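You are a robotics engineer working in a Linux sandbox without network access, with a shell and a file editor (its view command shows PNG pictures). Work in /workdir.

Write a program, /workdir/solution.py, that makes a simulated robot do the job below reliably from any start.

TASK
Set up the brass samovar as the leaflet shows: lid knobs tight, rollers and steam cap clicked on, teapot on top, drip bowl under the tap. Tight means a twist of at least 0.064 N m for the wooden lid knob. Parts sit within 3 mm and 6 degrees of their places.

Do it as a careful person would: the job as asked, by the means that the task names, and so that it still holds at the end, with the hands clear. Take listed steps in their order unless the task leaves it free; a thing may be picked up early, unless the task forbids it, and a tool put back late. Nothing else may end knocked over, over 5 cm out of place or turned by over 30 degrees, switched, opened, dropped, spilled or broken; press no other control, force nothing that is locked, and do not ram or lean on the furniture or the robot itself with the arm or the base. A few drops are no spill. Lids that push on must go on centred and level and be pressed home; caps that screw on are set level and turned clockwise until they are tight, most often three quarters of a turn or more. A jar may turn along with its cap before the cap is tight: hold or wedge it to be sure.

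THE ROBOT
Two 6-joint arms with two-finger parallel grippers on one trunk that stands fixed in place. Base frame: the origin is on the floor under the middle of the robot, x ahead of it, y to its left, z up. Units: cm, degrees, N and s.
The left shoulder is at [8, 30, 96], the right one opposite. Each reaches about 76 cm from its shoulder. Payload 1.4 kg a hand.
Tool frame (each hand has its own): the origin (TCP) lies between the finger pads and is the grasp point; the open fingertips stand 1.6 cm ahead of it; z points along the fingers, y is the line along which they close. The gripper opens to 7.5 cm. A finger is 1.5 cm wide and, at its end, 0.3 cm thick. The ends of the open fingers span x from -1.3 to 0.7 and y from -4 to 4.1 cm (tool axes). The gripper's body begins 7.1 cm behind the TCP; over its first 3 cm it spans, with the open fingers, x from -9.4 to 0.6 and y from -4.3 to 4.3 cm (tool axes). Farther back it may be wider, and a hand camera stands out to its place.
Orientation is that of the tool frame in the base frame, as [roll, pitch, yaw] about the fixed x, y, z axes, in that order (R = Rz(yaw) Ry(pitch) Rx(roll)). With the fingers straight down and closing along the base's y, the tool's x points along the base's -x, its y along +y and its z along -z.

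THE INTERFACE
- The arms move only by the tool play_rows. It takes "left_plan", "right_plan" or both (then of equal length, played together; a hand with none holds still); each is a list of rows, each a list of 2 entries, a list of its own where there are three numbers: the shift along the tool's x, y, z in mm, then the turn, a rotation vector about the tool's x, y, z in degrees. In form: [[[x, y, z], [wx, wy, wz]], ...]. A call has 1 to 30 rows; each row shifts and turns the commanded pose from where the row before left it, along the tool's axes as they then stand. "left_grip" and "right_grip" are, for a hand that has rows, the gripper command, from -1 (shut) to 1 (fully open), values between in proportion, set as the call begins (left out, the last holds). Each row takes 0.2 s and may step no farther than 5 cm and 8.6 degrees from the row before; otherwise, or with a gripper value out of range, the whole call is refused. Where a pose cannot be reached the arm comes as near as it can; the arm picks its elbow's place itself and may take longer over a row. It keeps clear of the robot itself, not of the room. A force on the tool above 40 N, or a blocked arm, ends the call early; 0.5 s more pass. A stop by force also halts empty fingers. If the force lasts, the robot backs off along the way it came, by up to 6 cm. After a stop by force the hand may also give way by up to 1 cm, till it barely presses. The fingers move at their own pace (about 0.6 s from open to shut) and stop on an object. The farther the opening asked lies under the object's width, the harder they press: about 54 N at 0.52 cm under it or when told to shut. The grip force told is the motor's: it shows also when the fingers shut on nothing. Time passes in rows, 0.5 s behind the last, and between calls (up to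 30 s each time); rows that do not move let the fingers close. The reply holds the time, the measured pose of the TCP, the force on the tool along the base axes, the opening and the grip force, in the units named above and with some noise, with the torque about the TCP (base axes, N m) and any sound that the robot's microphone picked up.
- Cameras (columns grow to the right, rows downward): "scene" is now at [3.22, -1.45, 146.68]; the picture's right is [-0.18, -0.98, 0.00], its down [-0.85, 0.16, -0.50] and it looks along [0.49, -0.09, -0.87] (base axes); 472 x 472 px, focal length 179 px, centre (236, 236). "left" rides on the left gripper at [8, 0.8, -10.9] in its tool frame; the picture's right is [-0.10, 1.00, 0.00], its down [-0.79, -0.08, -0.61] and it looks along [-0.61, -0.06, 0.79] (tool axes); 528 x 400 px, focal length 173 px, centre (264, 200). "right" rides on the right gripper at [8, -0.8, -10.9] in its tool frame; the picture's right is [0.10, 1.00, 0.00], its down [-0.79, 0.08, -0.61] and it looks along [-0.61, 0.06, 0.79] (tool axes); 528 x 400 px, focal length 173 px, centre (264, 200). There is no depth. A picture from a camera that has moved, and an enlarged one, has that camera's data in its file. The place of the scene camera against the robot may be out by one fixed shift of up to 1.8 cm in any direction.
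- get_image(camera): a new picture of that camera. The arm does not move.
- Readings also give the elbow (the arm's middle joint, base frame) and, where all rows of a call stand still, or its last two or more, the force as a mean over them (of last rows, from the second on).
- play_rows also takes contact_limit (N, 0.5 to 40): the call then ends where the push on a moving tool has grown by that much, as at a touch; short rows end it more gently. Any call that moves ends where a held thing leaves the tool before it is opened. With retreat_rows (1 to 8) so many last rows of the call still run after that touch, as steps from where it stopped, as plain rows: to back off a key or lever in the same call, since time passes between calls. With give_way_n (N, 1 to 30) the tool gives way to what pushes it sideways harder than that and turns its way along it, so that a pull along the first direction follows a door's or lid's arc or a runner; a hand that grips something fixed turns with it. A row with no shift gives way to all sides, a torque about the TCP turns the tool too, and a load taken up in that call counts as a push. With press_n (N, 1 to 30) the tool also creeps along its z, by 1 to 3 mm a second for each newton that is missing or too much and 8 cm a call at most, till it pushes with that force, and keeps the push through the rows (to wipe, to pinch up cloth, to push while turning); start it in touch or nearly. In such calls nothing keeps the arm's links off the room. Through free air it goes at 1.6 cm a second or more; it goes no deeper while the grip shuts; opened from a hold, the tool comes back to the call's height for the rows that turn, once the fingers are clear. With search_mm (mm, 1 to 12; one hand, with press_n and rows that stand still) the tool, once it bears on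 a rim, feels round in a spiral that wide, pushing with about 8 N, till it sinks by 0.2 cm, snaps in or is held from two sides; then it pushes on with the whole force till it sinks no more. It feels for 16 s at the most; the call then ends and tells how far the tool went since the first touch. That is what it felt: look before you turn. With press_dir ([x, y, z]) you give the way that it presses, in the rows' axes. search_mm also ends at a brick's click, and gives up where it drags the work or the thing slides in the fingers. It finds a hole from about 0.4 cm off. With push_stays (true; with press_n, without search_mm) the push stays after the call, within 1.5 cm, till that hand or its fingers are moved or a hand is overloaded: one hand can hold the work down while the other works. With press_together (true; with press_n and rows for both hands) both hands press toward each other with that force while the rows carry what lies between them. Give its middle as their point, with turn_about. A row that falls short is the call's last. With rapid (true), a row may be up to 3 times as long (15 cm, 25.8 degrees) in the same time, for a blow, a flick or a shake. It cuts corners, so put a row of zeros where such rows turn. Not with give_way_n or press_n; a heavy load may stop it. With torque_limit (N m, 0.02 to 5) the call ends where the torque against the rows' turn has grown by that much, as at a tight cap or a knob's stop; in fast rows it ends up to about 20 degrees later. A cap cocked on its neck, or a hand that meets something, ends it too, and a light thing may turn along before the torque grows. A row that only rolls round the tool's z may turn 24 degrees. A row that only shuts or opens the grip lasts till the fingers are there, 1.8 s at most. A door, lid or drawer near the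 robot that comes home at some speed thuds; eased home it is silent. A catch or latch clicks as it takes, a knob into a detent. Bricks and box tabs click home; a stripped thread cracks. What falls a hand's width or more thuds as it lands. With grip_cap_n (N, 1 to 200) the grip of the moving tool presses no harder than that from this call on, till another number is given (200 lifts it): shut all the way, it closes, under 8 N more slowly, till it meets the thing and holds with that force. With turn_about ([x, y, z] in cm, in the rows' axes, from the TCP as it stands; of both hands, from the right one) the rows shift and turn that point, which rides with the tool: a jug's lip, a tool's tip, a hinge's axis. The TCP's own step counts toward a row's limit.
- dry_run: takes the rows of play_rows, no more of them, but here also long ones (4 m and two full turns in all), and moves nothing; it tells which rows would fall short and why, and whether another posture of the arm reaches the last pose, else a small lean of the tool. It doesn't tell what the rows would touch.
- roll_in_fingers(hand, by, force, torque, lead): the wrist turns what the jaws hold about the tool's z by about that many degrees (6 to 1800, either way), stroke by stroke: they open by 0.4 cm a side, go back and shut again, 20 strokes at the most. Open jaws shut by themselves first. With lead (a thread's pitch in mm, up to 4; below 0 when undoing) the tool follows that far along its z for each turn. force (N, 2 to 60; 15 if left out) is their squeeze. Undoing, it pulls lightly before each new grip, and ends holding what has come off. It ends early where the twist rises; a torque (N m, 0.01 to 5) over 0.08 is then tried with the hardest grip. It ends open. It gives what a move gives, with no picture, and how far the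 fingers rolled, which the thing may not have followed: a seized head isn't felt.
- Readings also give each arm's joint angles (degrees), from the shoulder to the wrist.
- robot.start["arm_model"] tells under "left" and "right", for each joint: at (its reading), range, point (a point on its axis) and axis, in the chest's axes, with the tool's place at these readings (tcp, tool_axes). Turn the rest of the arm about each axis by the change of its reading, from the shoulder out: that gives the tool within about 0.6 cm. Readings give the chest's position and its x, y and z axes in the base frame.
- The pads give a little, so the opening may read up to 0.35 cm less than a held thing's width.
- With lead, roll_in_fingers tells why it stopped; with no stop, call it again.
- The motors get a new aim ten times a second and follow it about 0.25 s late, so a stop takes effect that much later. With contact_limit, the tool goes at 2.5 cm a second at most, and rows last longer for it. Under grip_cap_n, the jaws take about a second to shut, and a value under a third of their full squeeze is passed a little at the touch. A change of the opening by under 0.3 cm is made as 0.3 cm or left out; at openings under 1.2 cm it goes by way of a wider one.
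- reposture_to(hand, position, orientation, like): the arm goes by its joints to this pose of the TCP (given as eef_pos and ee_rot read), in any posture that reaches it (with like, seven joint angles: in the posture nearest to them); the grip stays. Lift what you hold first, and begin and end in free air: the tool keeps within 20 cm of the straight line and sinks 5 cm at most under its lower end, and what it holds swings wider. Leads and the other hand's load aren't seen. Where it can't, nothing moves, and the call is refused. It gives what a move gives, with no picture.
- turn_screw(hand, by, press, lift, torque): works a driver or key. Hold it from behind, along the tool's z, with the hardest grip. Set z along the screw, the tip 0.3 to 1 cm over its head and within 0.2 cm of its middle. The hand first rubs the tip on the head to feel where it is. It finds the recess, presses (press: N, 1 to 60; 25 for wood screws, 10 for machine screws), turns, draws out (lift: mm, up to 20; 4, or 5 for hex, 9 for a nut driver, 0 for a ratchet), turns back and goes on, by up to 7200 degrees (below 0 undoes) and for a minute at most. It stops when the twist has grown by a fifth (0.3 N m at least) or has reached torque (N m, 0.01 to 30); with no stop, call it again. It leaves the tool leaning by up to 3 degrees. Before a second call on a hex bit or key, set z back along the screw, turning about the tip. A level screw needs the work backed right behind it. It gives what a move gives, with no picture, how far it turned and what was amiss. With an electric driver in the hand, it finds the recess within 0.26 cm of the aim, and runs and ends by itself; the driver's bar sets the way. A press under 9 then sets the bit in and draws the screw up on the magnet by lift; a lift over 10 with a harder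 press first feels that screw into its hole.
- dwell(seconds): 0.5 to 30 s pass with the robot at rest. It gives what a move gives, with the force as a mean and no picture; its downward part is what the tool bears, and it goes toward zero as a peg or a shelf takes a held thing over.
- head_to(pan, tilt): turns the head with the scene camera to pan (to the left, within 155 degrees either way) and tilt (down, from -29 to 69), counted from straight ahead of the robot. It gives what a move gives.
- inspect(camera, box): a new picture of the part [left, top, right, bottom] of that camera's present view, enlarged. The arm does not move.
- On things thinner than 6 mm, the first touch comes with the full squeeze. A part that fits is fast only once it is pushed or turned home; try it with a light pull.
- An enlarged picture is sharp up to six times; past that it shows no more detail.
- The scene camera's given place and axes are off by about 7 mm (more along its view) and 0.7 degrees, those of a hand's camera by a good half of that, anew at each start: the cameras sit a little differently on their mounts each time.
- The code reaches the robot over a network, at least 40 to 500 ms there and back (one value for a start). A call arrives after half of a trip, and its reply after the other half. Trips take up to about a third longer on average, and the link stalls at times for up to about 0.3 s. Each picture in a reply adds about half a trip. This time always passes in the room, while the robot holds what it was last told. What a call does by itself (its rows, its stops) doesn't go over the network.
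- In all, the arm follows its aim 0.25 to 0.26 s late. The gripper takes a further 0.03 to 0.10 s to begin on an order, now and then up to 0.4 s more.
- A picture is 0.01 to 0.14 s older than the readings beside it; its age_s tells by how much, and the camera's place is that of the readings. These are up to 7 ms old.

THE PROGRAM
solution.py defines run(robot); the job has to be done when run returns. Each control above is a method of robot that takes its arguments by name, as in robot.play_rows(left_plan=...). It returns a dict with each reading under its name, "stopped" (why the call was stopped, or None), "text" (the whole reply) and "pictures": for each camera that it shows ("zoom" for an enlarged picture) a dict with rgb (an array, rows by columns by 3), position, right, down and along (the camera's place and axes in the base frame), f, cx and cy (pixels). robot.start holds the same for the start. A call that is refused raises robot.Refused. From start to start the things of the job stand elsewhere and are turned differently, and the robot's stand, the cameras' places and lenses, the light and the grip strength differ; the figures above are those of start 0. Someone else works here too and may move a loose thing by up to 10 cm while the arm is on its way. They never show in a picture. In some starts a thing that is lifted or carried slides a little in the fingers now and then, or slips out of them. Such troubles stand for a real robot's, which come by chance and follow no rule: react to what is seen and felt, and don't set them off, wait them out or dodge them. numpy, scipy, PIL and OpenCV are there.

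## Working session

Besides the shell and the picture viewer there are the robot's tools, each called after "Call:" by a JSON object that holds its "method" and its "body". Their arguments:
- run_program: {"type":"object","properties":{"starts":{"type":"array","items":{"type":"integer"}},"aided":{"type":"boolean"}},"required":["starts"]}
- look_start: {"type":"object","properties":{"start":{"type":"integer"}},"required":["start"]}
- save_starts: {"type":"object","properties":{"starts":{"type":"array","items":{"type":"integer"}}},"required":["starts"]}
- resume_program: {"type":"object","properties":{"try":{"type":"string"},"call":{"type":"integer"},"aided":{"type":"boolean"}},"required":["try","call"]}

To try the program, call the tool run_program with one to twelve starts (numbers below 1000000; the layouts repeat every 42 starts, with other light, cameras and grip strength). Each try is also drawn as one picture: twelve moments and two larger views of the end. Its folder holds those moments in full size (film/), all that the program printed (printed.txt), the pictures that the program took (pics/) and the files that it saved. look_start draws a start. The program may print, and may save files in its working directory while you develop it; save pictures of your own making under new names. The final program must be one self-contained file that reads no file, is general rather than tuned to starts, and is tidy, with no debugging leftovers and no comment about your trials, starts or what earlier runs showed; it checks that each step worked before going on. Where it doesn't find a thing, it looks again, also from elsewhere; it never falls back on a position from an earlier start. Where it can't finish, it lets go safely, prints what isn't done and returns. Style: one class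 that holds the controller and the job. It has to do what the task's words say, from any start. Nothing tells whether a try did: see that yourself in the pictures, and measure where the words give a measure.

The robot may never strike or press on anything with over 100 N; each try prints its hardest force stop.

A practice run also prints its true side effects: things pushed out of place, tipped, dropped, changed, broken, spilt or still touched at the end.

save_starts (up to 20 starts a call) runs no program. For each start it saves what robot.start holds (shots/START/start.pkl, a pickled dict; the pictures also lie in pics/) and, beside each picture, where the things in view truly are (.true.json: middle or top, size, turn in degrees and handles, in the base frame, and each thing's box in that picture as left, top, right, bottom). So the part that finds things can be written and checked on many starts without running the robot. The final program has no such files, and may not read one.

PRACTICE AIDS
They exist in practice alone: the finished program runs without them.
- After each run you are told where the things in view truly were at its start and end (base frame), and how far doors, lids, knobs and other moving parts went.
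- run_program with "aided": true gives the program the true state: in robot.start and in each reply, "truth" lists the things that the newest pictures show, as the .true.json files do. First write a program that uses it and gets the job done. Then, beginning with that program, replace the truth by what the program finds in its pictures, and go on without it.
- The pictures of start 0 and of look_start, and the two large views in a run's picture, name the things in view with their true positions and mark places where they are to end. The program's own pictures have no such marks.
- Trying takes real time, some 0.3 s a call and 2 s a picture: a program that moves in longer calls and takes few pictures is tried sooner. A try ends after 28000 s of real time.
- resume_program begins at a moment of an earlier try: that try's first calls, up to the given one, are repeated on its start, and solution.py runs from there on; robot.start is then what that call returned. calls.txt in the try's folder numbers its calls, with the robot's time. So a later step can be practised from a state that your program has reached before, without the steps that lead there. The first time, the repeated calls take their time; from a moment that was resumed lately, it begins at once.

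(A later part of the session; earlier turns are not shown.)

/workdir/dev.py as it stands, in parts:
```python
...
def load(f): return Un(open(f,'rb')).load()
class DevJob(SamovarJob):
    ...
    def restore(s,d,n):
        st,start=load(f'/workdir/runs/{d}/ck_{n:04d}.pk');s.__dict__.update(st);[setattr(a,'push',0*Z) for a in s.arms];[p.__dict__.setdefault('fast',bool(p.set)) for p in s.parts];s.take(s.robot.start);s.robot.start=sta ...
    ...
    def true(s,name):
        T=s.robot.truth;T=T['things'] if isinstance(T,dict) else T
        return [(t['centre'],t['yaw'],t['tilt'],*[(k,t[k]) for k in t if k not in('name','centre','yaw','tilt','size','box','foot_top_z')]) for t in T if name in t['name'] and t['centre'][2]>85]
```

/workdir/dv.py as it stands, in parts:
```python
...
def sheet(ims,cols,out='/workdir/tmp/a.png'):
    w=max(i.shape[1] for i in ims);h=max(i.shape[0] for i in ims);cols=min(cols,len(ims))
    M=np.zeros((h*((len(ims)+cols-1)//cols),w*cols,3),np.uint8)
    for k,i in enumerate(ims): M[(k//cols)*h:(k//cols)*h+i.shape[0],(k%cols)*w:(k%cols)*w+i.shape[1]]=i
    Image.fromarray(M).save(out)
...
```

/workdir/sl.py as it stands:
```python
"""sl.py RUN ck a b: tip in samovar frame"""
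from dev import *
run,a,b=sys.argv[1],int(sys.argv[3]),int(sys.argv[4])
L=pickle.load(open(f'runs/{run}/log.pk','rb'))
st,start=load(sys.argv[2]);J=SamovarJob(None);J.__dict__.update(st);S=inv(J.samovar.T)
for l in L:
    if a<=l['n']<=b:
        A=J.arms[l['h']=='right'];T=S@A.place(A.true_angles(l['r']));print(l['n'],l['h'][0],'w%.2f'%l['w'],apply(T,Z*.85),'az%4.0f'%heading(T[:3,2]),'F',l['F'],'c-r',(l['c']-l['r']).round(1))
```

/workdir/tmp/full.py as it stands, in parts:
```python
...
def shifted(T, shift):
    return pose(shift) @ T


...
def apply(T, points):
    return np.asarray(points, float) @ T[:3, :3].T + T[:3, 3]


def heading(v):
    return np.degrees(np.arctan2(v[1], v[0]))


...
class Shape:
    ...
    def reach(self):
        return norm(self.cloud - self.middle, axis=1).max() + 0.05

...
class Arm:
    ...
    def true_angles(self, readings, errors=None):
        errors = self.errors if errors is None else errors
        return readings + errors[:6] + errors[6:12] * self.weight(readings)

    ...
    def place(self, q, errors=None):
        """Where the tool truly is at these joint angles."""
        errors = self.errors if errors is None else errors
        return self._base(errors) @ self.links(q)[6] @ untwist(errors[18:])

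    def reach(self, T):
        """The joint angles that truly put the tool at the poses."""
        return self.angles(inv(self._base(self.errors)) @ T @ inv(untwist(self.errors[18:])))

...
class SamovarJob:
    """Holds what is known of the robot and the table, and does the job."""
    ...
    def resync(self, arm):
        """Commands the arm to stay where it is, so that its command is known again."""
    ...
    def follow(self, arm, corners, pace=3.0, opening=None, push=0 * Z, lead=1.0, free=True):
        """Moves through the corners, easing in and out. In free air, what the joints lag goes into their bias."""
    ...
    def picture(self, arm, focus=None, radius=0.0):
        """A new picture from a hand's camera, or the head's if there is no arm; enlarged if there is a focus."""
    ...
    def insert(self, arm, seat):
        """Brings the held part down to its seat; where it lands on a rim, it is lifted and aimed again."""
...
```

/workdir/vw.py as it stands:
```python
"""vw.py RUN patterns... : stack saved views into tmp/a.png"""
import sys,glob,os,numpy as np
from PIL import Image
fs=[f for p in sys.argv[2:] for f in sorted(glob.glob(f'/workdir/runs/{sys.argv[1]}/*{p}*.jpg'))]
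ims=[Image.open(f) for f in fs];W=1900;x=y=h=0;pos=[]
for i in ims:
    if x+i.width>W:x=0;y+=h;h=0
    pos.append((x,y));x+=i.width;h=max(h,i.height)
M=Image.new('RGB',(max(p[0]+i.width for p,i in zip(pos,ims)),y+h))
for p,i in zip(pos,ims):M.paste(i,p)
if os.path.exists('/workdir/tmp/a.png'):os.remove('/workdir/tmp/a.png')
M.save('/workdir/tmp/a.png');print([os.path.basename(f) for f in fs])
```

View /workdir/runs/030_start0/film.png

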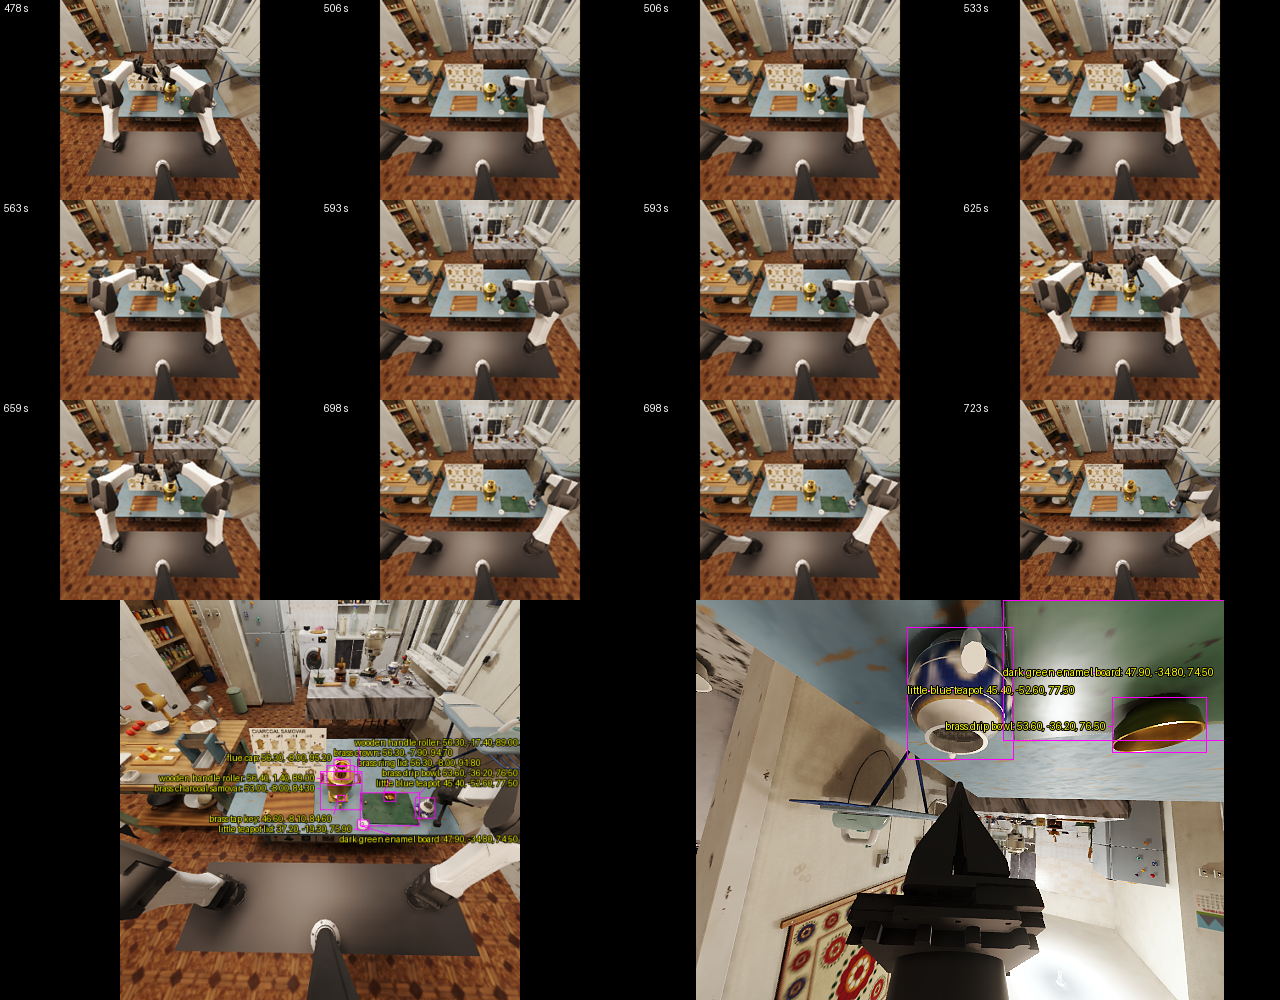

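```bash
cd /workdir && cat > solution.py <<'E'
import sys;sys.path.insert(0,'/workdir')
from dev import *
def run(robot):
    J=DevJob(robot);J.restore('030_start0',380);J.robot.n=397
    L,R=J.arms
    for a in J.arms:J.resync(a)
    p=[p for p in J.parts if p.kind is TEAPOT][0]
    ims=[J.picture(R,apply(R.hand.T,Z),4).rgb[::-1,::-1],J.picture(None,apply(R.hand.T,Z),4).rgb]
    for k in range(4):
        J.follow(R,[R.reach(shifted(R.hand.T,.6*Z))],1)
        print(R.width,R.hand.T[:3,3],J.true('teapot'),[ (t['centre'],t['tilt']) for t in J.robot.truth if 'blue' in t['name']] if isinstance(J.robot.truth,list) else '')
        ims.append(J.picture(R,apply(R.hand.T,Z),4).rgb[::-1,::-1])
        sheet([np.ascontiguousarray(i) for i in ims],3,'v_a.jpg')
E
```

```text
(no output)
```

Call:
{"method": "resume_program", "body": {"try": "030_start0", "call": 397, "aided": true}}

```text
start 0: the program ran to its end; ended at 721 s after 12 calls; force stops 1, the hardest at 42 N; side effects: none; picture: runs/031_start0/film.png
truly, at the start (base frame, cm): brass charcoal samovar middle [53.0, -8.0, 84.3], turned -90.0 degrees; brass ring lid middle [50.0, 13.3, 76.2], turned 20.0 degrees; brass tap key middle [62.8, 25.3, 77.0], turned -145.0 degrees; flue cap middle [53.9, -28.4, 76.2], turned 178.0 degrees; brass crown middle [42.7, -30.0, 78.0], turned 178.0 degrees; little blue teapot middle [46.1, -52.2, 77.5], turned -25.0 degrees; little teapot lid middle [37.2, -19.4, 75.9], turned -63.0 degrees; brass drip bowl middle [53.6, -36.2, 76.5], turned 178.0 degrees; wooden lid knob middle [54.7, 30.2, 76.2], turned 116.0 degrees; wooden handle roller middle [43.7, 24.7, 75.8], turned 90.0 degrees; wooden lid knob middle [35.8, 32.0, 75.2], turned -167.0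 degrees; wooden handle roller middle [53.5, 24.7, 75.8], turned 90.0 degrees; small steam cap middle [50.0, -23.1, 75.7], turned 178.0 degrees; striped cutting board middle [48.5, 19.5, 75.3], turned 0.0 degrees; dark green enamel board middle [47.9, -34.8, 74.5], turned 178.0 degrees
truly, at the end (base frame, cm): brass charcoal samovar middle [53.0, -8.0, 84.3], turned -90.0 degrees; brass ring lid middle [56.3, -7.9, 91.8], turned -90.0 degrees; brass tap key middle [46.6, -8.1, 84.6], turned -91.0 degrees; flue cap middle [52.6, -28.5, 76.2], turned -179.0 degrees; brass crown middle [34.5, -32.1, 77.4], turned 63.0 degrees; little blue teapot middle [46.1, -52.2, 77.5], turned -25.0 degrees; little teapot lid middle [37.2, -19.3, 75.9], turned -62.0 degrees; brass drip bowl middle [53.7, -36.2, 76.5], turned 178.0 degrees; wooden handle roller middle [56.4, 1.4, 89.0], turned 90.0 degrees; wooden handle roller middle [56.3, -17.4, 89.0], turned -90.0 degrees; small steam cap middle [50.1, -23.1, 75.7], turned 178.0 degrees; dark green enamel board middle [47.9, -34.8, 74.5], turned 178.0 degrees
0.0 [ 44.85 -28.05  82.6 ] [] [([46.1, -52.2, 77.5], 0)]
0.0 [ 45.   -28.09  83.2 ] [] [([46.1, -52.2, 77.5], 0)]
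0.0 [ 45.04 -28.11  83.86] [] [([46.1, -52.2, 77.5], 0)]
0.0 [ 45.03 -28.15  84.43] [] [([46.1, -52.2, 77.5], 0)]
```

View /workdir/runs/031_start0/v_a.jpg

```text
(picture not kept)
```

```bash
cd /workdir && ls runs/031_start0 runs/031_start0/film; paste runs/030_start0/calls.txt runs/031_start0/calls.txt | awk '{d=$2-$6; if ((d-p)>0.25||(p-d)>0.25) print $0,d; p=d}' | head -20; sed -n 262,290p runs/030_start0/calls.txt | paste - <(sed -n 262,290p runs/031_start0/calls.txt)
```

```text
runs/031_start0:
calls.txt
film
film.png
pics
printed.txt
solution.py
v_a.jpg

runs/031_start0/film:
00_478s.png
01_506s.png
02_506s.png
03_537s.png
04_573s.png
05_606s.png
06_606s.png
07_639s.png
08_673s.png
09_709s.png
10_709s.png
11_721s.png
286 531.5 s play_rows	286 526.9 s play_rows 4.6
322 593.4 s play_rows	322 585.9 s play_rows 7.5
327 599.9 s play_rows	327 591.2 s play_rows 8.7
384 698.3 s play_rows	384 687.5 s play_rows 10.8
398 722.0 s play_rows	398 710.0 s reposture_to 12
	400 711.2 s inspect 711.2
	401 711.6 s inspect 711.6
	402 713.7 s play_rows 713.7
	404 716.0 s play_rows 716
	406 718.2 s play_rows 718.2
	407 718.5 s inspect 718.5
	408 720.5 s play_rows 720.5
	409 720.8 s inspect 720.8
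262 477.2 s inspect	262 477.2 s inspect
263 477.6 s inspect	263 477.6 s inspect
264 479.5 s dwell	264 479.5 s dwell
265 480.4 s reposture_to	265 480.4 s reposture_to
266 481.3 s reposture_to	266 481.3 s reposture_to
267 488.9 s play_rows	267 488.9 s play_rows
268 492.0 s play_rows	268 492.0 s play_rows
269 492.9 s reposture_to	269 492.9 s reposture_to
270 500.0 s play_rows	270 500.0 s play_rows
271 500.2 s get_image	271 500.2 s get_image
272 500.9 s inspect	272 500.9 s inspect
273 501.3 s inspect	273 501.3 s inspect
274 505.9 s play_rows	274 505.9 s play_rows
275 506.1 s get_image	275 506.1 s get_image
276 506.6 s inspect	276 506.6 s inspect
277 509.5 s play_rows	277 509.5 s play_rows
278 509.7 s inspect	278 509.7 s inspect
279 512.3 s play_rows	279 512.3 s play_rows
280 514.0 s play_rows	280 514.0 s play_rows
281 515.8 s play_rows	281 515.8 s play_rows
282 517.5 s play_rows	282 517.5 s play_rows
283 519.8 s play_rows	283 519.8 s play_rows
284 522.2 s play_rows	284 522.2 s play_rows
285 522.4 s inspect	285 522.4 s inspect
286 531.5 s play_rows	286 526.9 s play_rows
287 533.4 s play_rows	287 528.9 s play_rows
288 533.6 s get_image	288 529.1 s get_image
289 534.2 s inspect	289 529.6 s inspect
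290 541.6 s play_rows	290 537.0 s play_rows
```

```bash
cd /workdir && python3 - <<'E'
from PIL import Image
ims=[Image.open(f'runs/{r}/film/{f}') for r,f in (('030_start0','03_533s.png'),('031_start0','03_537s.png'),('031_start0','04_573s.png'),('031_start0','07_639s.png'))]
print([i.size for i in ims])
w,h=ims[0].size
M=Image.new('RGB',(1600,1200))
for k,i in enumerate(ims): M.paste(i.crop((int(w*.35),int(h*.25),int(w*.95),int(h*.7))).resize((800,600),Image.LANCZOS),(800*(k%2),600*(k//2)))
M.save('tmp/a.png')
E
python3 vw.py 030_start0 0276 0278 0285 0289 >/dev/null; cp tmp/a.png tmp/b.png; python3 - <<'E'
from PIL import Image
import os
os.chdir('/workdir')
ims=[Image.open(f'runs/{r}/film/{f}') for r,f in (('030_start0','03_533s.png'),('031_start0','03_537s.png'),('031_start0','04_573s.png'),('031_start0','07_639s.png'))]
w,h=ims[0].size
M=Image.new('RGB',(1200,900))
for k,i in enumerate(ims): M.paste(i.crop((int(w*.35),int(h*.25),int(w*.95),int(h*.7))).resize((600,450),Image.LANCZOS),(600*(k%2),450*(k//2)))
os.remove('tmp/a.png');M.save('tmp/a.png')
E
```

```text
[(640, 400), (640, 400), (640, 400), (640, 400)]
```

View /workdir/tmp/a.png

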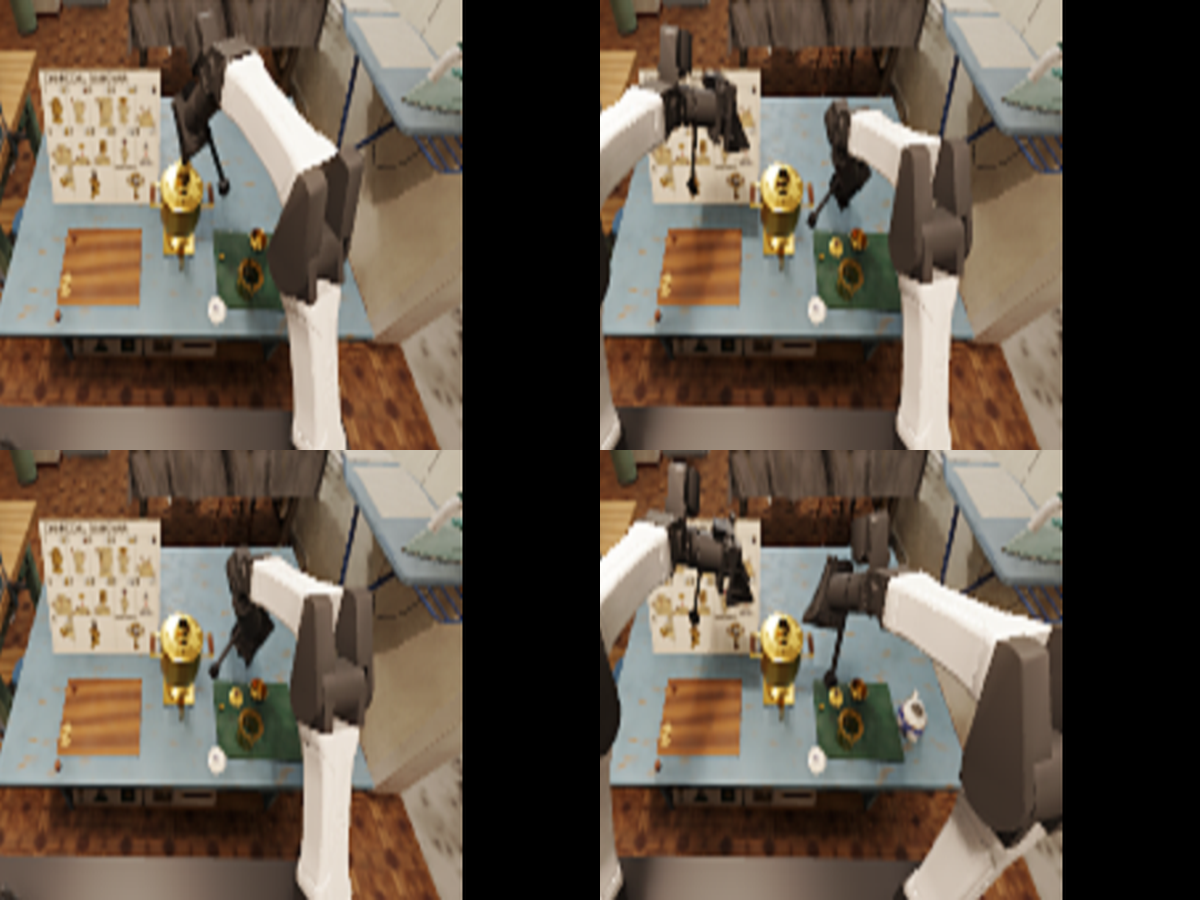

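View /workdir/tmp/b.png

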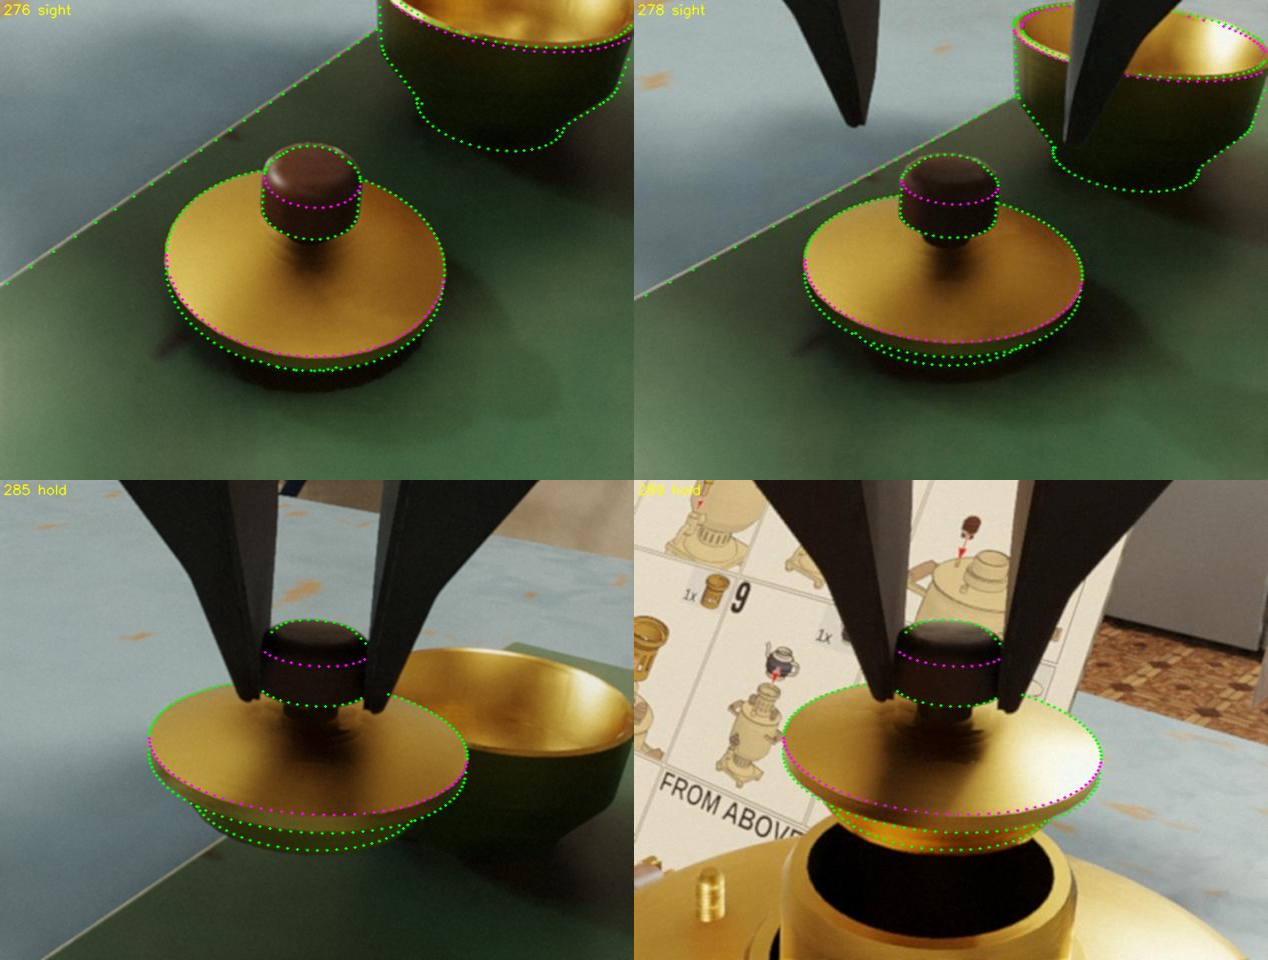

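```bash
cd /workdir
python3 sl.py 029_start0 runs/020_start0/ck_0312.pk 325 400 | cut -c1-150; python3 - <<'E'
import pickle,numpy as np
np.set_printoptions(precision=1,suppress=True,linewidth=200)
L=pickle.load(open('runs/029_start0/log.pk','rb'))
for l in L[-9:]: print(l['n'],l['r'],l['F'],l['M'])
E
```

```text
325 l w2.75 [ 0.04  4.35 20.23] az -84 F [2.4, -0.1, 0.2] c-r [ 0.1 -1.4  1.1 -0.9  0.4 -0.1]
326 l w2.75 [-0.12  4.43 19.53] az -34 F [3.4, -2.4, -0.7] c-r [ 0.2 -1.4  0.5 -0.3  0.5  0.4]
327 l w2.75 [-0.16  4.54 19.32] az  16 F [-0.4, 2.4, 0.8] c-r [ 0.3  1.2 -1.4  1.1  0.6  0.8]
328 l w2.75 [-0.1   4.62 19.34] az  16 F [-5.8, 5.5, -0.9] c-r [ 0.1  0.8 -0.5  0.2  0.5  0.5]
329 l w2.75 [ 0.01  4.43 19.81] az  16 F [1.7, -1.4, -0.8] c-r [ 0.2 -1.1 -0.1 -0.2  0.3  0.5]
330 l w1.99 [-0.01  4.47 20.03] az  16 F [-1.1, 1.2, -0.1] c-r [ 0.2 -1.1  0.5 -0.9  0.1  0.2]
331 l w1.99 [ 0.15  4.7  19.93] az  -4 F [1.1, -2.0, 1.2] c-r [-0.1 -1.   1.2 -0.1 -1.3 -0.6]
332 l w1.99 [ 0.09  4.71 19.92] az -24 F [2.1, -2.8, 1.3] c-r [-0.1 -0.7  0.6  0.8 -0.5 -0.4]
333 l w1.99 [ 0.07  4.71 19.8 ] az -44 F [-2.2, 1.0, 0.7] c-r [-0.1  1.3 -0.3  1.8 -0.2 -0.5]
334 l w1.99 [ 0.06  4.69 19.82] az -64 F [-3.2, 1.3, 0.6] c-r [-0.2  1.1  0.2  1.1 -0.3 -0.6]
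335 l w1.99 [ 0.11  4.69 19.84] az -84 F [-4.0, 0.8, 0.9] c-r [-0.2  1.4 -0.3  1.7  0.  -1. ]
336 l w2.79 [ 0.11  4.68 19.93] az -84 F [2.1, -0.4, 0.3] c-r [-0.2  1.5 -0.3  1.7 -0.  -1. ]
337 l w2.79 [-0.17  4.68 19.58] az -34 F [2.9, -1.9, 0.4] c-r [ 0.2 -1.2  0.4 -0.5  0.5  0.7]
338 l w2.79 [-0.06  4.55 19.29] az  15 F [-2.3, 3.7, -1.0] c-r [ 0.3  1.3 -1.7  1.7  0.6  1.3]
339 l w2.79 [-0.1   4.51 19.28] az  16 F [-1.9, 1.5, -0.3] c-r [ 0.3  0.8 -0.7  0.6  0.7  0.7]
340 l w2.79 [ 0.1   4.34 20.39] az  15 F [-1.0, 0.2, -0.9] c-r [ 0.3 -0.9  0.1 -0.6  0.5  0.3]
341 l w2.79 [-0.08  4.61 19.41] az  16 F [-0.2, -0.7, 0.8] c-r [ 0.2  1.1 -0.1  0.2  0.   0.2]
342 l w2.08 [ 0.    4.54 18.71] az  16 F [1.3, -1.7, 1.3] c-r [ 0.2  0.5 -0.6  1.1 -0.1  0.3]
343 l w2.04 [-0.17  4.88 18.78] az  -4 F [3.7, -3.5, -1.4] c-r [-0.1 -1.6  0.6 -0.4 -0.4 -0.4]
344 l w2.04 [-0.26  4.93 18.76] az -25 F [5.7, -4.7, -1.0] c-r [-0.2 -1.6  0.5  0.  -0.1 -0.1]
345 l w2.02 [-0.4   5.16 18.6 ] az -44 F [-3.5, 1.2, -0.7] c-r [-0.4  0.8 -1.   0.9 -1.  -0.2]
346 l w2.02 [-0.31  5.23 18.67] az -65 F [-1.0, 0.1, 0.3] c-r [-0.3  0.7 -0.5  0.3 -0.7 -0.1]
347 l w2.02 [ 0.04  5.24 18.64] az -84 F [-4.8, 0.3, -1.7] c-r [-0.4  0.1  0.5  0.1 -1.3  0.1]
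348 l w2.81 [-0.    5.16 18.69] az -84 F [-1.4, 1.5, 0.8] c-r [-0.5  0.2  0.5  0.1 -1.3  0.1]
349 l w2.81 [-0.07  4.89 19.66] az -35 F [3.5, -0.8, -0.4] c-r [ 0.3 -1.3  0.6 -0.6  0.8  0.6]
350 l w2.81 [-0.16  4.54 19.56] az  16 F [-3.4, 3.4, -1.1] c-r [ 0.2  1.  -0.7  0.5  0.4  0.8]
351 l w2.06 [-0.06  4.53 19.56] az  16 F [1.1, -2.6, 2.1] c-r [0.2 0.5 0.2 0.1 0.1 0.7]
352 l w2.06 [ 0.02  4.85 19.54] az  -4 F [2.6, -2.8, 0.7] c-r [-0.3 -1.3  1.   0.1 -1.1 -0.3]
353 l w2.06 [-0.05  4.94 19.5 ] az -24 F [1.7, -2.9, 0.8] c-r [-0.3 -1.1  0.6  0.5 -0.7 -0.4]
354 l w2.06 [-0.19  5.04 19.37] az -44 F [-3.1, 0.6, 1.1] c-r [-0.4  1.1 -0.7  1.5 -0.5 -0.3]
355 l w2.06 [-0.15  5.09 19.4 ] az -65 F [-6.0, 1.5, 0.0] c-r [-0.3  1.  -0.2  0.8 -0.3 -0.2]
356 l w2.06 [-0.04  5.13 19.45] az -85 F [-4.7, 1.1, 0.5] c-r [-0.3  0.8  0.4  0.4 -0.3 -0.1]
357 l w2.75 [-0.1   5.02 19.5 ] az -85 F [-0.1, -0.2, -1.0] c-r [-0.4  0.8  0.4  0.4 -0.4 -0.2]
358 l w2.75 [-0.06  4.92 19.67] az -35 F [4.7, -3.6, 0.0] c-r [ 0.3 -1.3  0.7 -0.7  0.9  0.6]
359 l w2.75 [-0.17  4.57 19.49] az  16 F [-4.5, 5.3, -0.3] c-r [ 0.2  1.1 -0.8  0.5  0.7  0.7]
360 l w2.10 [-0.1   4.53 19.45] az  16 F [0.9, 0.6, 1.2] c-r [ 0.2  0.8 -0.5  0.6  0.3  0.8]
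361 l w2.10 [ 0.02  4.89 19.48] az  -4 F [2.6, -3.7, 0.7] c-r [-0.2 -1.4  1.1 -0.1 -0.8 -0.3]
362 l w2.10 [-0.07  4.98 19.4 ] az -24 F [3.2, -2.9, 0.5] c-r [-0.3 -1.2  0.7  0.3 -0.5 -0.1]
363 l w2.10 [-0.15  4.98 19.29] az -44 F [-2.8, 0.7, -0.4] c-r [-0.5  0.8 -0.1  1.  -0.6 -0.2]
364 l w2.10 [-0.13  4.99 19.32] az -64 F [-3.6, 0.5, -0.3] c-r [-0.5  0.9 -0.3  1.  -0.6 -0.2]
365 l w2.10 [-0.09  5.   19.35] az -84 F [-3.4, 0.0, -0.3] c-r [-0.4  1.2 -0.7  1.3 -0.5 -0.3]
366 l w2.79 [-0.1   4.92 19.39] az -84 F [0.0, -0.1, 0.4] c-r [-0.5  1.3 -0.7  1.4 -0.5 -0.4]
367 l w2.79 [-0.11  4.9  19.6 ] az -35 F [3.6, -1.1, 0.1] c-r [ 0.2 -1.3  0.4 -0.2  0.8  0.6]
368 l w2.79 [-0.3   4.58 19.49] az  15 F [-2.4, 3.7, -0.3] c-r [ 0.1  1.9 -2.6  2.   0.6  1.3]
369 l w2.79 [-0.05  4.7  19.52] az  16 F [-3.2, 3.6, -1.0] c-r [-0.1  0.9 -0.7  0.5  0.4  0.5]
370 l w2.08 [ 0.06  4.75 19.57] az  16 F [1.8, -3.0, 3.3] c-r [-0.1  0.7 -0.4  0.5  0.1  0.7]
371 l w2.08 [-0.11  4.94 19.58] az  -5 F [2.8, -3.4, 0.4] c-r [-0.3 -1.1  0.6  0.3 -0.5  0. ]
372 l w2.06 [-0.14  4.97 19.54] az -25 F [1.4, -2.5, -0.6] c-r [-0.4 -1.1  0.7  0.2 -0.5 -0.4]
373 l w2.06 [-0.2   4.98 19.45] az -45 F [-3.1, 0.8, -0.6] c-r [-0.3  0.9 -0.1  0.7 -0.2 -0.2]
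374 l w2.06 [-0.2   5.01 19.44] az -65 F [-3.2, 1.0, -0.1] c-r [-0.3  1.  -0.2  0.6 -0.2 -0.3]
375 l w2.06 [-0.09  5.05 19.48] az -84 F [-2.7, 1.1, 0.2] c-r [-0.3  1.1 -0.3  0.8 -0.4 -0.4]
376 l w2.75 [-0.19  5.17 19.14] az -85 F [-4.6, 1.3, -0.2] c-r [-0.2  0.2  1.  -0.9 -0.2 -0. ]
377 l w2.75 [-0.17  4.91 19.68] az -35 F [2.0, -1.0, 0.1] c-r [ 0.1 -1.3  0.6 -0.7  0.6  0.6]
378 l w2.75 [-0.12  4.62 19.47] az  15 F [-0.2, 1.5, -0.8] c-r [ 0.2  1.4 -1.7  1.7  0.9  1.2]
379 l w2.06 [-0.32  4.73 19.37] az  16 F [-2.9, 3.1, 0.6] c-r [ 0.1  1.1 -1.2  0.5  0.3  0.9]
380 l w2.06 [-0.22  5.06 19.07] az  -4 F [2.5, -3.0, -0.1] c-r [-0.2 -1.5  0.9 -0.6 -0.4 -0.3]
382 l w1.95 [-0.52  4.84 18.85] az  -5 F [-0.3, 0.7, 0.3] c-r [-0.   0.  -0.   0.   0.1  0. ]
373 [ 30.9  35.7  84.8   0.2  78.3 -10. ] [-3.1, 0.8, -0.6] [-0.02, -0.06, 0.07]
374 [ 26.2  40.9  74.8  10.8  57.7 -24.7] [-3.2, 1.0, -0.1] [0.02, -0.05, 0.03]
375 [ 23.   54.1  48.5  38.   40.9 -45.9] [-2.7, 1.1, 0.2] [0.03, 0.05, 0.0]
376 [ 22.9  55.   47.2  39.7  40.7 -46.3] [-4.6, 1.3, -0.2] [0.0, -0.04, 0.04]
377 [33.6 34.7 86.5 -1.8 89.3 -3.5] [2.0, -1.0, 0.1] [0.03, 0.0, -0.04]
378 [ 44.7  51.9  52.8  33.6 138.9  37.4] [-0.2, 1.5, -0.8] [-0.02, 0.04, -0.05]
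379 [ 44.9  52.2  52.3  34.8 139.5  37.7] [-2.9, 3.1, 0.6] [-0.02, -0.01, 0.0]
380 [ 41.1  40.1  76.7   9.3 121.2  17.5] [2.5, -3.0, -0.1] [0.01, -0.02, 0.03]
382 [ 41.3  40.1  76.8   9.8 120.8  17.8] [-0.3, 0.7, 0.3] [-0.04, -0.04, 0.03]
```

```bash
cd /workdir && for r in 023 024 025 026 027; do echo == $r; python3 sl.py ${r}_start0 runs/020_start0/ck_0312.pk 313 600 | awk '{w=substr($3,2)+0; if (w<2.4 && pw>2.4) {print prev; print $0} pw=w; prev=$0}' | sed 's/F .*c-r/ c-r/' | head -24; done
```

```text
== 023
326 l w3.15 [ 0.03  4.6  19.88] az  16  c-r [ 0.1  0.6  0.1  0.1  0.  -0.1]
327 l w2.06 [ 0.08  4.63 19.82] az  16  c-r [ 0.2  0.6 -0.   0.2  0.   0.1]
337 l w3.15 [-0.06  4.58 19.62] az  16  c-r [ 0.2  0.9  0.3 -0.4 -0.6  0.2]
338 l w2.10 [-0.06  4.54 19.08] az  16  c-r [ 0.2  0.9 -0.8  0.6 -0.4  0.3]
350 l w3.15 [-0.02  4.7  19.72] az  16  c-r [ 0.1  1.3 -1.1  0.8 -0.4 -0.2]
351 l w2.10 [-0.    4.71 19.71] az  16  c-r [ 0.1  1.3 -1.1  0.8 -0.4 -0.2]
362 l w3.17 [-0.09  4.65 19.42] az  16  c-r [ 0.2  0.7 -0.3  0.2 -0.6  0.6]
363 l w2.12 [-0.12  4.61 19.23] az  16  c-r [ 0.2  0.5 -0.2  0.1 -0.4  0.4]
376 l w3.11 [ 0.01  4.61 19.79] az  16  c-r [ 0.2  2.  -0.5  0.3 -0.5  0.4]
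377 l w2.08 [-0.01  4.62 18.83] az  16  c-r [ 0.1  1.5 -1.6  1.2 -0.5  0.2]
== 024
390 l w3.17 [-0.07  4.6  19.65] az  16  c-r [ 0.2  1.8 -2.4  1.4 -0.   0.3]
391 l w2.04 [-0.04  4.61 19.67] az  16  c-r [ 0.2  1.9 -2.4  1.5  0.1  0.4]
401 l w3.15 [-0.26  4.73 19.29] az  16  c-r [ 0.2  1.4 -0.5  0.3 -0.4  0.4]
402 l w2.10 [-0.18  4.63 18.75] az  17  c-r [ 0.1  0.2  0.8 -0.3 -0.5  0.1]
413 l w3.17 [-0.06  4.58 19.74] az  16  c-r [ 0.2  1.9 -2.7  1.6 -1.   0.4]
414 l w2.10 [-0.07  4.37 19.66] az  16  c-r [ 0.1  1.3 -1.6  0.9 -0.6  0.3]
427 l w3.19 [-0.11  4.55 19.87] az  16  c-r [ 0.2 -0.8 -0.5 -0.5 -0.8 -0. ]
428 l w2.10 [-0.03  4.39 19.9 ] az  15  c-r [ 0.2 -0.7 -0.7  0.1 -0.6 -0. ]
442 l w3.13 [ 0.03  4.77 19.53] az  16  c-r [-0.1  1.1 -1.5  1.1 -1.   0.5]
443 l w2.08 [ 0.05  4.61 19.6 ] az  16  c-r [-0.1  0.7 -0.5  0.5 -0.8  0.2]
456 l w3.15 [-0.04  4.77 19.47] az  16  c-r [-0.2  2.  -3.   1.5 -1.2  0.6]
457 l w2.10 [ 0.01  4.68 19.46] az  16  c-r [-0.1  1.9 -2.8  1.5 -1.1  0.3]
== 025
417 l w3.19 [-0.07  4.86 19.29] az  16  c-r [-0.1  1.  -0.2 -0.4 -0.2  0.4]
418 l w2.10 [-0.05  4.76 19.24] az  16  c-r [-0.1  0.8  0.2 -0.6  0.   0.1]
422 l w3.09 [-0.13  4.52 19.61] az  16  c-r [ 0.1  1.5 -1.7  1.4  0.3  0.9]
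423 l w2.10 [-0.06  4.46 19.53] az  16  c-r [ 0.1  0.7 -0.4  0.4  0.   0.4]
427 l w3.17 [-0.15  4.58 19.6 ] az  16  c-r [ 0.1  1.2 -1.2  0.7  0.   0.5]
428 l w2.04 [ 0.04  4.41 19.56] az  16  c-r [ 0.1  0.3  0.3  0.1 -0.2  0.3]
436 l w3.13 [-0.01  4.72 20.01] az  16  c-r [-0.1 -1.2  1.6 -1.6 -0.6 -0.2]
437 l w2.04 [ 0.    4.64 19.67] az  16  c-r [-0.1 -1.   0.5 -0.5 -0.2 -0.2]
444 l w3.13 [-0.02  4.74 19.51] az  16  c-r [-0.1  0.7 -0.5 -0.1 -0.5  0.4]
445 l w1.89 [ 0.16  4.38 19.65] az  16  c-r [-0.2  0.5 -0.1  0.6 -0.3  0.4]
453 l w3.19 [-0.07  4.74 19.48] az  16  c-r [-0.1  0.8 -0.3 -1.2 -0.5  0.1]
454 l w0.04 [ 0.08  3.94 19.54] az  15  c-r [-0.4  0.5  0.3 -0.1  0.2 -0.2]
461 l w3.13 [ 0.06  4.83 19.71] az  16  c-r [ 0.  -1.4 -0.  -1.  -0.5  0.2]
462 l w0.00 [ 0.16  4.55 20.1 ] az  15  c-r [-0.1 -1.1 -0.1 -0.3 -0.3  0. ]
== 026
436 l w3.11 [-0.02  4.75 19.57] az  16  c-r [-0.1  1.   0.4 -0.8 -0.2  0.4]
437 l w2.02 [ 0.05  4.62 19.39] az  16  c-r [-0.1  0.7  0.5 -0.4 -0.1  0.1]
469 l w3.15 [-0.07  4.83 19.5 ] az  16  c-r [-0.  -1.3  0.6 -1.5  0.3 -0. ]
470 l w2.04 [ 0.06  4.6  19.71] az  16  c-r [-0.  -1.2  0.6 -0.8  0.6 -0.3]
== 027
325 l w3.15 [ 0.21  4.83 19.5 ] az  16  c-r [ 0.1 -1.2  0.5 -0.8 -0.6  0.8]
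326 l w2.04 [ 0.19  4.7  19.48] az  16  c-r [ 0.1 -1.1  0.3 -0.5 -0.5  0.2]
335 l w3.13 [ 0.23  4.84 19.43] az  16  c-r [ 0.1 -0.4 -0.3 -1.  -0.7  0.7]
336 l w2.04 [ 0.41  4.54 19.64] az  15  c-r [ 0.1 -0.3 -0.3  0.1 -0.5  0.7]
343 l w3.11 [ 0.21  4.81 19.36] az  16  c-r [ 0.2  1.  -0.7  0.2  0.5  1.2]
344 l w2.08 [ 0.31  4.67 19.31] az  16  c-r [ 0.2  0.6 -0.2  0.2  0.3  0.6]
353 l w3.17 [ 0.17  4.83 19.44] az  16  c-r [ 0.2 -1.2 -0.1 -0.8  0.   0.9]
354 l w2.08 [ 0.4   4.59 19.71] az  15  c-r [ 0.2 -1.  -0.3  0.5  0.1  0.7]
364 l w3.15 [ 0.34  5.11 19.45] az  16  c-r [-0.1 -1.2  0.4 -1.2 -0.9  0.8]
365 l w2.06 [ 0.45  4.81 19.49] az  16  c-r [-0.1 -1.2  0.3 -0.4 -0.4  0.3]
374 l w3.13 [ 0.19  4.83 19.6 ] az  16  c-r [ 0.1  0.5  0.1 -1.2 -1.1  0.9]
375 l w2.06 [ 0.69  4.48 20.2 ] az  15  c-r [ 0.2  0.6  0.3  0.7 -0.9  0.6]
389 l w3.04 [ 0.12  4.91 19.83] az  16  c-r [-0.4  1.1  0.8 -3.3 -1.   2.2]
390 l w2.04 [ 0.35  4.47 19.82] az  15  c-r [-0.4  1.1  0.4 -1.6 -0.6  1.3]
402 l w3.13 [ 0.45  4.63 20.07] az  16  c-r [ 0.3  1.4 -0.1  2.7 -0.6 -0.4]
403 l w2.10 [ 0.41  4.27 20.01] az  15  c-r [ 0.1  1.2  0.3  2.6  0.1 -0.2]
413 l w3.15 [-0.25  4.96 19.08] az  17  c-r [-0.5  0.7  0.4 -4.7 -0.8  0.8]
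414 l w2.06 [ 0.25  4.57 19.36] az  16  c-r [-0.4  0.5  0.4 -2.6 -0.5  0.6]
425 l w3.09 [ 0.31  4.96 19.74] az  16  c-r [-0.2  1.2  0.5 -3.3 -1.1  1.7]
426 l w2.02 [ 0.65  4.47 19.83] az  15  c-r [-0.2  1.1  0.2 -1.3 -0.5  1.1]
434 l w3.09 [ 0.25  4.76 19.66] az  16  c-r [ 0.1  1.7 -1.5 -0.5 -0.3  1.8]
435 l w2.10 [ 0.54  4.39 19.81] az  16  c-r [ 0.1  1.  -0.1 -0.6 -0.2  1.1]
443 l w3.15 [ 0.27  4.72 19.73] az  16  c-r [ 0.2  1.8 -1.4 -0.8  0.2  1.6]
444 l w1.99 [ 0.56  4.24 19.95] az  15  c-r [ 0.1  1.6 -1.2  0.7  0.3  1.1]
```

```bash
cd /workdir && tail -c 1500 runs/029_start0/printed.txt; sed -n 378,384p runs/029_start0/calls.txt
```

```text
  272 pick lid knob left tilt 45 grip 2.15 1.1
  289 watch [0.63, 0.58] [ 0.25 -0.23  2.08] d 0.36 rot [3.9 0. ] true [ 0.2  4.5 20.9] y90 t4 err [-0.   0.   0.1]
  289 present tilt 49 in hand [ 0.   -0.    0.25]
  304 enter 1.0 True [ 0.12 -0.13  0.12] F [-3.3, 1.9, 2.3] rot [0.5 0. ] bias [ 0.  -0.2 -0.   0.1  0.  -0.1]
  308 watch [0.54, 0.58] [-0.01 -0.02  0.27] d 0.21 rot [0.6 0. ] true [ 0.   4.6 19.1] y88 t0 err [-0.  -0.1  0.1]
  315 sits True [0.45, 0.61, 0.66] [0.   0.04 0.28] [0.5 0. ] true [ 0.   4.6 19.1] y88 t0 err [-0.  -0.   0.1]
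  319 lid turn 0.0 true [ 0.   0.  17.8] y-90 t0 err [-0.  -0.1  0. ]
  382 screw left 21 pitch 60 steps 26 free drag [-0.35 -0.05  0.19] z [-1.06  0.28] Mz 0.04 last [[-0.16, 0.03], [-0.05, 0.0], [-0.18, 0.03]]
  File "/workdir/tmp/full.py", line 1095, in drive
    self.play(arm, commands + commands[-1:], opening)
    
  File "/workdir/dev.py", line 32, in play
    try: super().play(arm,commands,opening,**o)
         
  File "/workdir/tmp/full.py", line 1079, in play
    raise Failed(f'the {arm.name} arm was stopped: {trouble}')
dv.Failed: the left arm was stopped: stopped in row 1 (left hand): the force on the tool passed its limit at 40 N (the readings are from after the stop); the commanded pose is now the measured one

378 706.6 s play_rows
379 709.2 s play_rows
380 711.1 s play_rows
381 712.0 s play_rows
382 712.9 s reposture_to
```

```bash
cd /workdir && cat > sl.py <<'E'
"""sl.py RUN ck a b [closed]: tip in samovar frame"""
from dev import *
run,a,b=sys.argv[1],int(sys.argv[3]),int(sys.argv[4])
L=pickle.load(open(f'runs/{run}/log.pk','rb'))
st,start=load(sys.argv[2]);J=SamovarJob(None);J.__dict__.update(st);S=inv(J.samovar.T)
for l in L:
    if a<=l['n']<=b and (len(sys.argv)<6 or l['w']<2.4):
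        A=J.arms[l['h']=='right'];T=S@A.place(A.true_angles(l['r']));print(l['n'],l['h'][0],'w%.2f'%l['w'],apply(T,Z*1.1),'az%4.0f'%heading(T[:3,2]),'F',l['F'],'Mz',l['M'][2],'c-r',(l['c']-l['r']).round(1))
E
python3 sl.py 026_start0 runs/020_start0/ck_0312.pk 430 500 c; echo; python3 sl.py 027_start0 runs/020_start0/ck_0312.pk 410 455 c
```

```text
437 l w2.02 [ 0.26  4.68 19.26] az  16 F [-2.0, 1.9, 1.8] Mz -0.03 c-r [-0.1  0.7  0.5 -0.4 -0.1  0.1]
438 l w2.02 [ 0.18  4.81 19.34] az  -3 F [2.8, -2.7, 0.1] Mz 0.06 c-r [-0.3 -1.3  0.6 -0.1 -1.3 -0.6]
441 l w2.02 [ 0.19  4.91 19.33] az -23 F [3.0, -3.3, -1.0] Mz 0.08 c-r [-0.2 -1.3  0.8 -0.6 -1.2 -0.5]
444 l w2.02 [ 0.14  4.96 19.19] az -44 F [-3.1, 1.5, 0.6] Mz 0.07 c-r [-0.2  1.1 -1.1  1.3 -1.  -0.4]
447 l w2.02 [ 0.5   4.92 19.17] az -63 F [-4.5, 1.9, -0.4] Mz 0.12 c-r [-0.2  0.7 -0.2  1.  -1.7 -0.6]
450 l w2.04 [ 1.24  4.85 19.23] az -82 F [-2.9, -0.4, -0.3] Mz 0.23 c-r [-0.1  1.2 -1.2  4.  -2.3 -1. ]
453 l w2.04 [ 1.05  4.67 19.38] az -79 F [7.4, -2.1, -1.3] Mz 0.13 c-r [ 0.2 -1.7  1.   1.7 -1.  -0.1]
456 l w2.06 [ 0.8   4.74 19.41] az -78 F [6.9, -3.3, 0.7] Mz 0.09 c-r [ 0.3 -1.7  1.   2.9 -1.4  0.2]
470 l w2.04 [ 0.27  4.66 19.59] az  16 F [-2.4, 3.0, 0.8] Mz 0.03 c-r [-0.  -1.2  0.6 -0.8  0.6 -0.3]
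471 l w1.99 [ 0.43  4.72 19.57] az  -4 F [3.4, -3.3, 0.7] Mz 0.1 c-r [-0.1 -1.4  0.2  0.3 -1.1 -0.4]
475 l w0.00 [ 0.23  4.83 19.75] az -21 F [0.3, 0.3, 0.3] Mz 0.03 c-r [-0.  0.  0. -0. -0. -0.]

414 l w2.06 [ 0.47  4.63 19.25] az  16 F [-3.0, 0.8, 1.5] Mz -0.04 c-r [-0.4  0.5  0.4 -2.6 -0.5  0.6]
415 l w2.04 [ 0.89  4.41 19.35] az  -5 F [2.9, -3.3, -0.1] Mz 0.03 c-r [-0.1 -1.7  0.7 -1.1 -0.5 -0.3]
416 l w2.04 [ 0.83  4.27 19.32] az -14 F [1.2, -2.6, -1.5] Mz 0.06 c-r [-0.3 -1.8  0.7 -0.9 -0.8 -0.6]
417 l w2.04 [ 0.68  4.15 19.35] az -34 F [5.4, -4.4, -1.0] Mz 0.1 c-r [-0.2 -1.8  0.5 -0.7 -0.4 -0.7]
418 l w2.04 [ 0.49  4.02 19.22] az -54 F [-2.4, -0.1, -1.3] Mz 0.07 c-r [-0.3  0.4 -0.6  0.5 -0.4 -1. ]
419 l w2.04 [ 0.33  3.93 19.21] az -74 F [-4.3, 0.0, -0.1] Mz 0.03 c-r [-0.4  0.7 -1.3  1.4 -0.2 -1.2]
420 l w2.04 [ 0.34  3.89 19.26] az -84 F [-3.8, 0.5, 1.4] Mz 0.07 c-r [-0.4  1.  -1.5  1.6 -0.3 -1.3]
426 l w2.02 [ 0.87  4.53 19.73] az  15 F [-2.6, 0.6, 3.6] Mz -0.07 c-r [-0.2  1.1  0.2 -1.3 -0.5  1.1]
427 l w2.02 [ 1.08  4.26 19.82] az  -5 F [2.6, -3.0, 0.0] Mz 0.1 c-r [-0.2 -1.6  0.7 -0.1 -0.8 -0.5]
428 l w2.02 [ 0.96  4.15 19.78] az -15 F [1.3, -3.2, -0.9] Mz 0.01 c-r [-0.2 -1.6  0.5  0.  -0.7 -0.6]
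429 l w2.02 [ 0.8   4.08 19.73] az -25 F [0.1, -0.8, -2.2] Mz 0.07 c-r [-0.3 -1.5  0.1  0.3 -0.5 -0.8]
430 l w2.02 [ 0.6   3.89 19.64] az -45 F [-2.5, 0.2, -0.2] Mz 0.06 c-r [-0.4  0.5 -0.4  0.5 -0.3 -1. ]
431 l w2.02 [ 0.38  3.73 19.61] az -64 F [-5.7, 2.4, -0.2] Mz 0.08 c-r [-0.5  0.6 -0.6  1.  -0.1 -1. ]
432 l w2.02 [ 0.28  3.67 19.61] az -84 F [-6.5, -0.4, -0.5] Mz 0.05 c-r [-0.5  0.8 -0.3  0.7  0.2 -0.7]
435 l w2.10 [ 0.76  4.45 19.7 ] az  16 F [-0.6, 0.4, 2.3] Mz -0.05 c-r [ 0.1  1.  -0.1 -0.6 -0.2  1.1]
436 l w2.10 [ 0.98  4.23 19.79] az  -5 F [2.8, -3.6, -0.8] Mz 0.07 c-r [-0.2 -1.4  0.5 -0.1 -0.6 -0. ]
437 l w2.10 [ 0.93  4.11 19.77] az -15 F [2.0, -3.4, -0.3] Mz 0.05 c-r [-0.3 -1.5  0.4  0.2 -0.6 -0.4]
438 l w2.10 [ 0.82  3.98 19.77] az -25 F [3.1, -3.1, -0.2] Mz 0.04 c-r [-0.2 -1.6  0.5 -0.  -0.1 -0.7]
439 l w2.10 [ 0.45  3.73 19.63] az -45 F [-2.7, 0.9, -0.7] Mz 0.08 c-r [-0.5  0.6 -0.8  1.1 -0.  -0.9]
440 l w2.10 [ 0.32  3.57 19.61] az -65 F [-5.7, 1.1, 0.1] Mz 0.12 c-r [-0.6  0.5 -0.4  1.  -0.  -1.2]
441 l w2.08 [ 0.45  3.53 19.64] az -84 F [-4.4, 0.3, -0.9] Mz 0.08 c-r [-0.7  1.2 -1.7  2.9 -0.2 -1.1]
444 l w1.99 [ 0.78  4.3  19.85] az  15 F [-2.5, 2.4, 1.0] Mz -0.06 c-r [ 0.1  1.6 -1.2  0.7  0.3  1.1]
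445 l w1.99 [ 1.32  4.09 19.93] az  -5 F [2.9, -3.8, -1.3] Mz 0.14 c-r [-0.  -1.7  0.6  1.  -0.4 -0.7]
446 l w1.99 [ 1.37  4.04 19.87] az  -5 F [0.1, -0.3, -0.1] Mz 0.02 c-r [-0.  -0.1  0.1 -1.5 -0.1  0.5]
```

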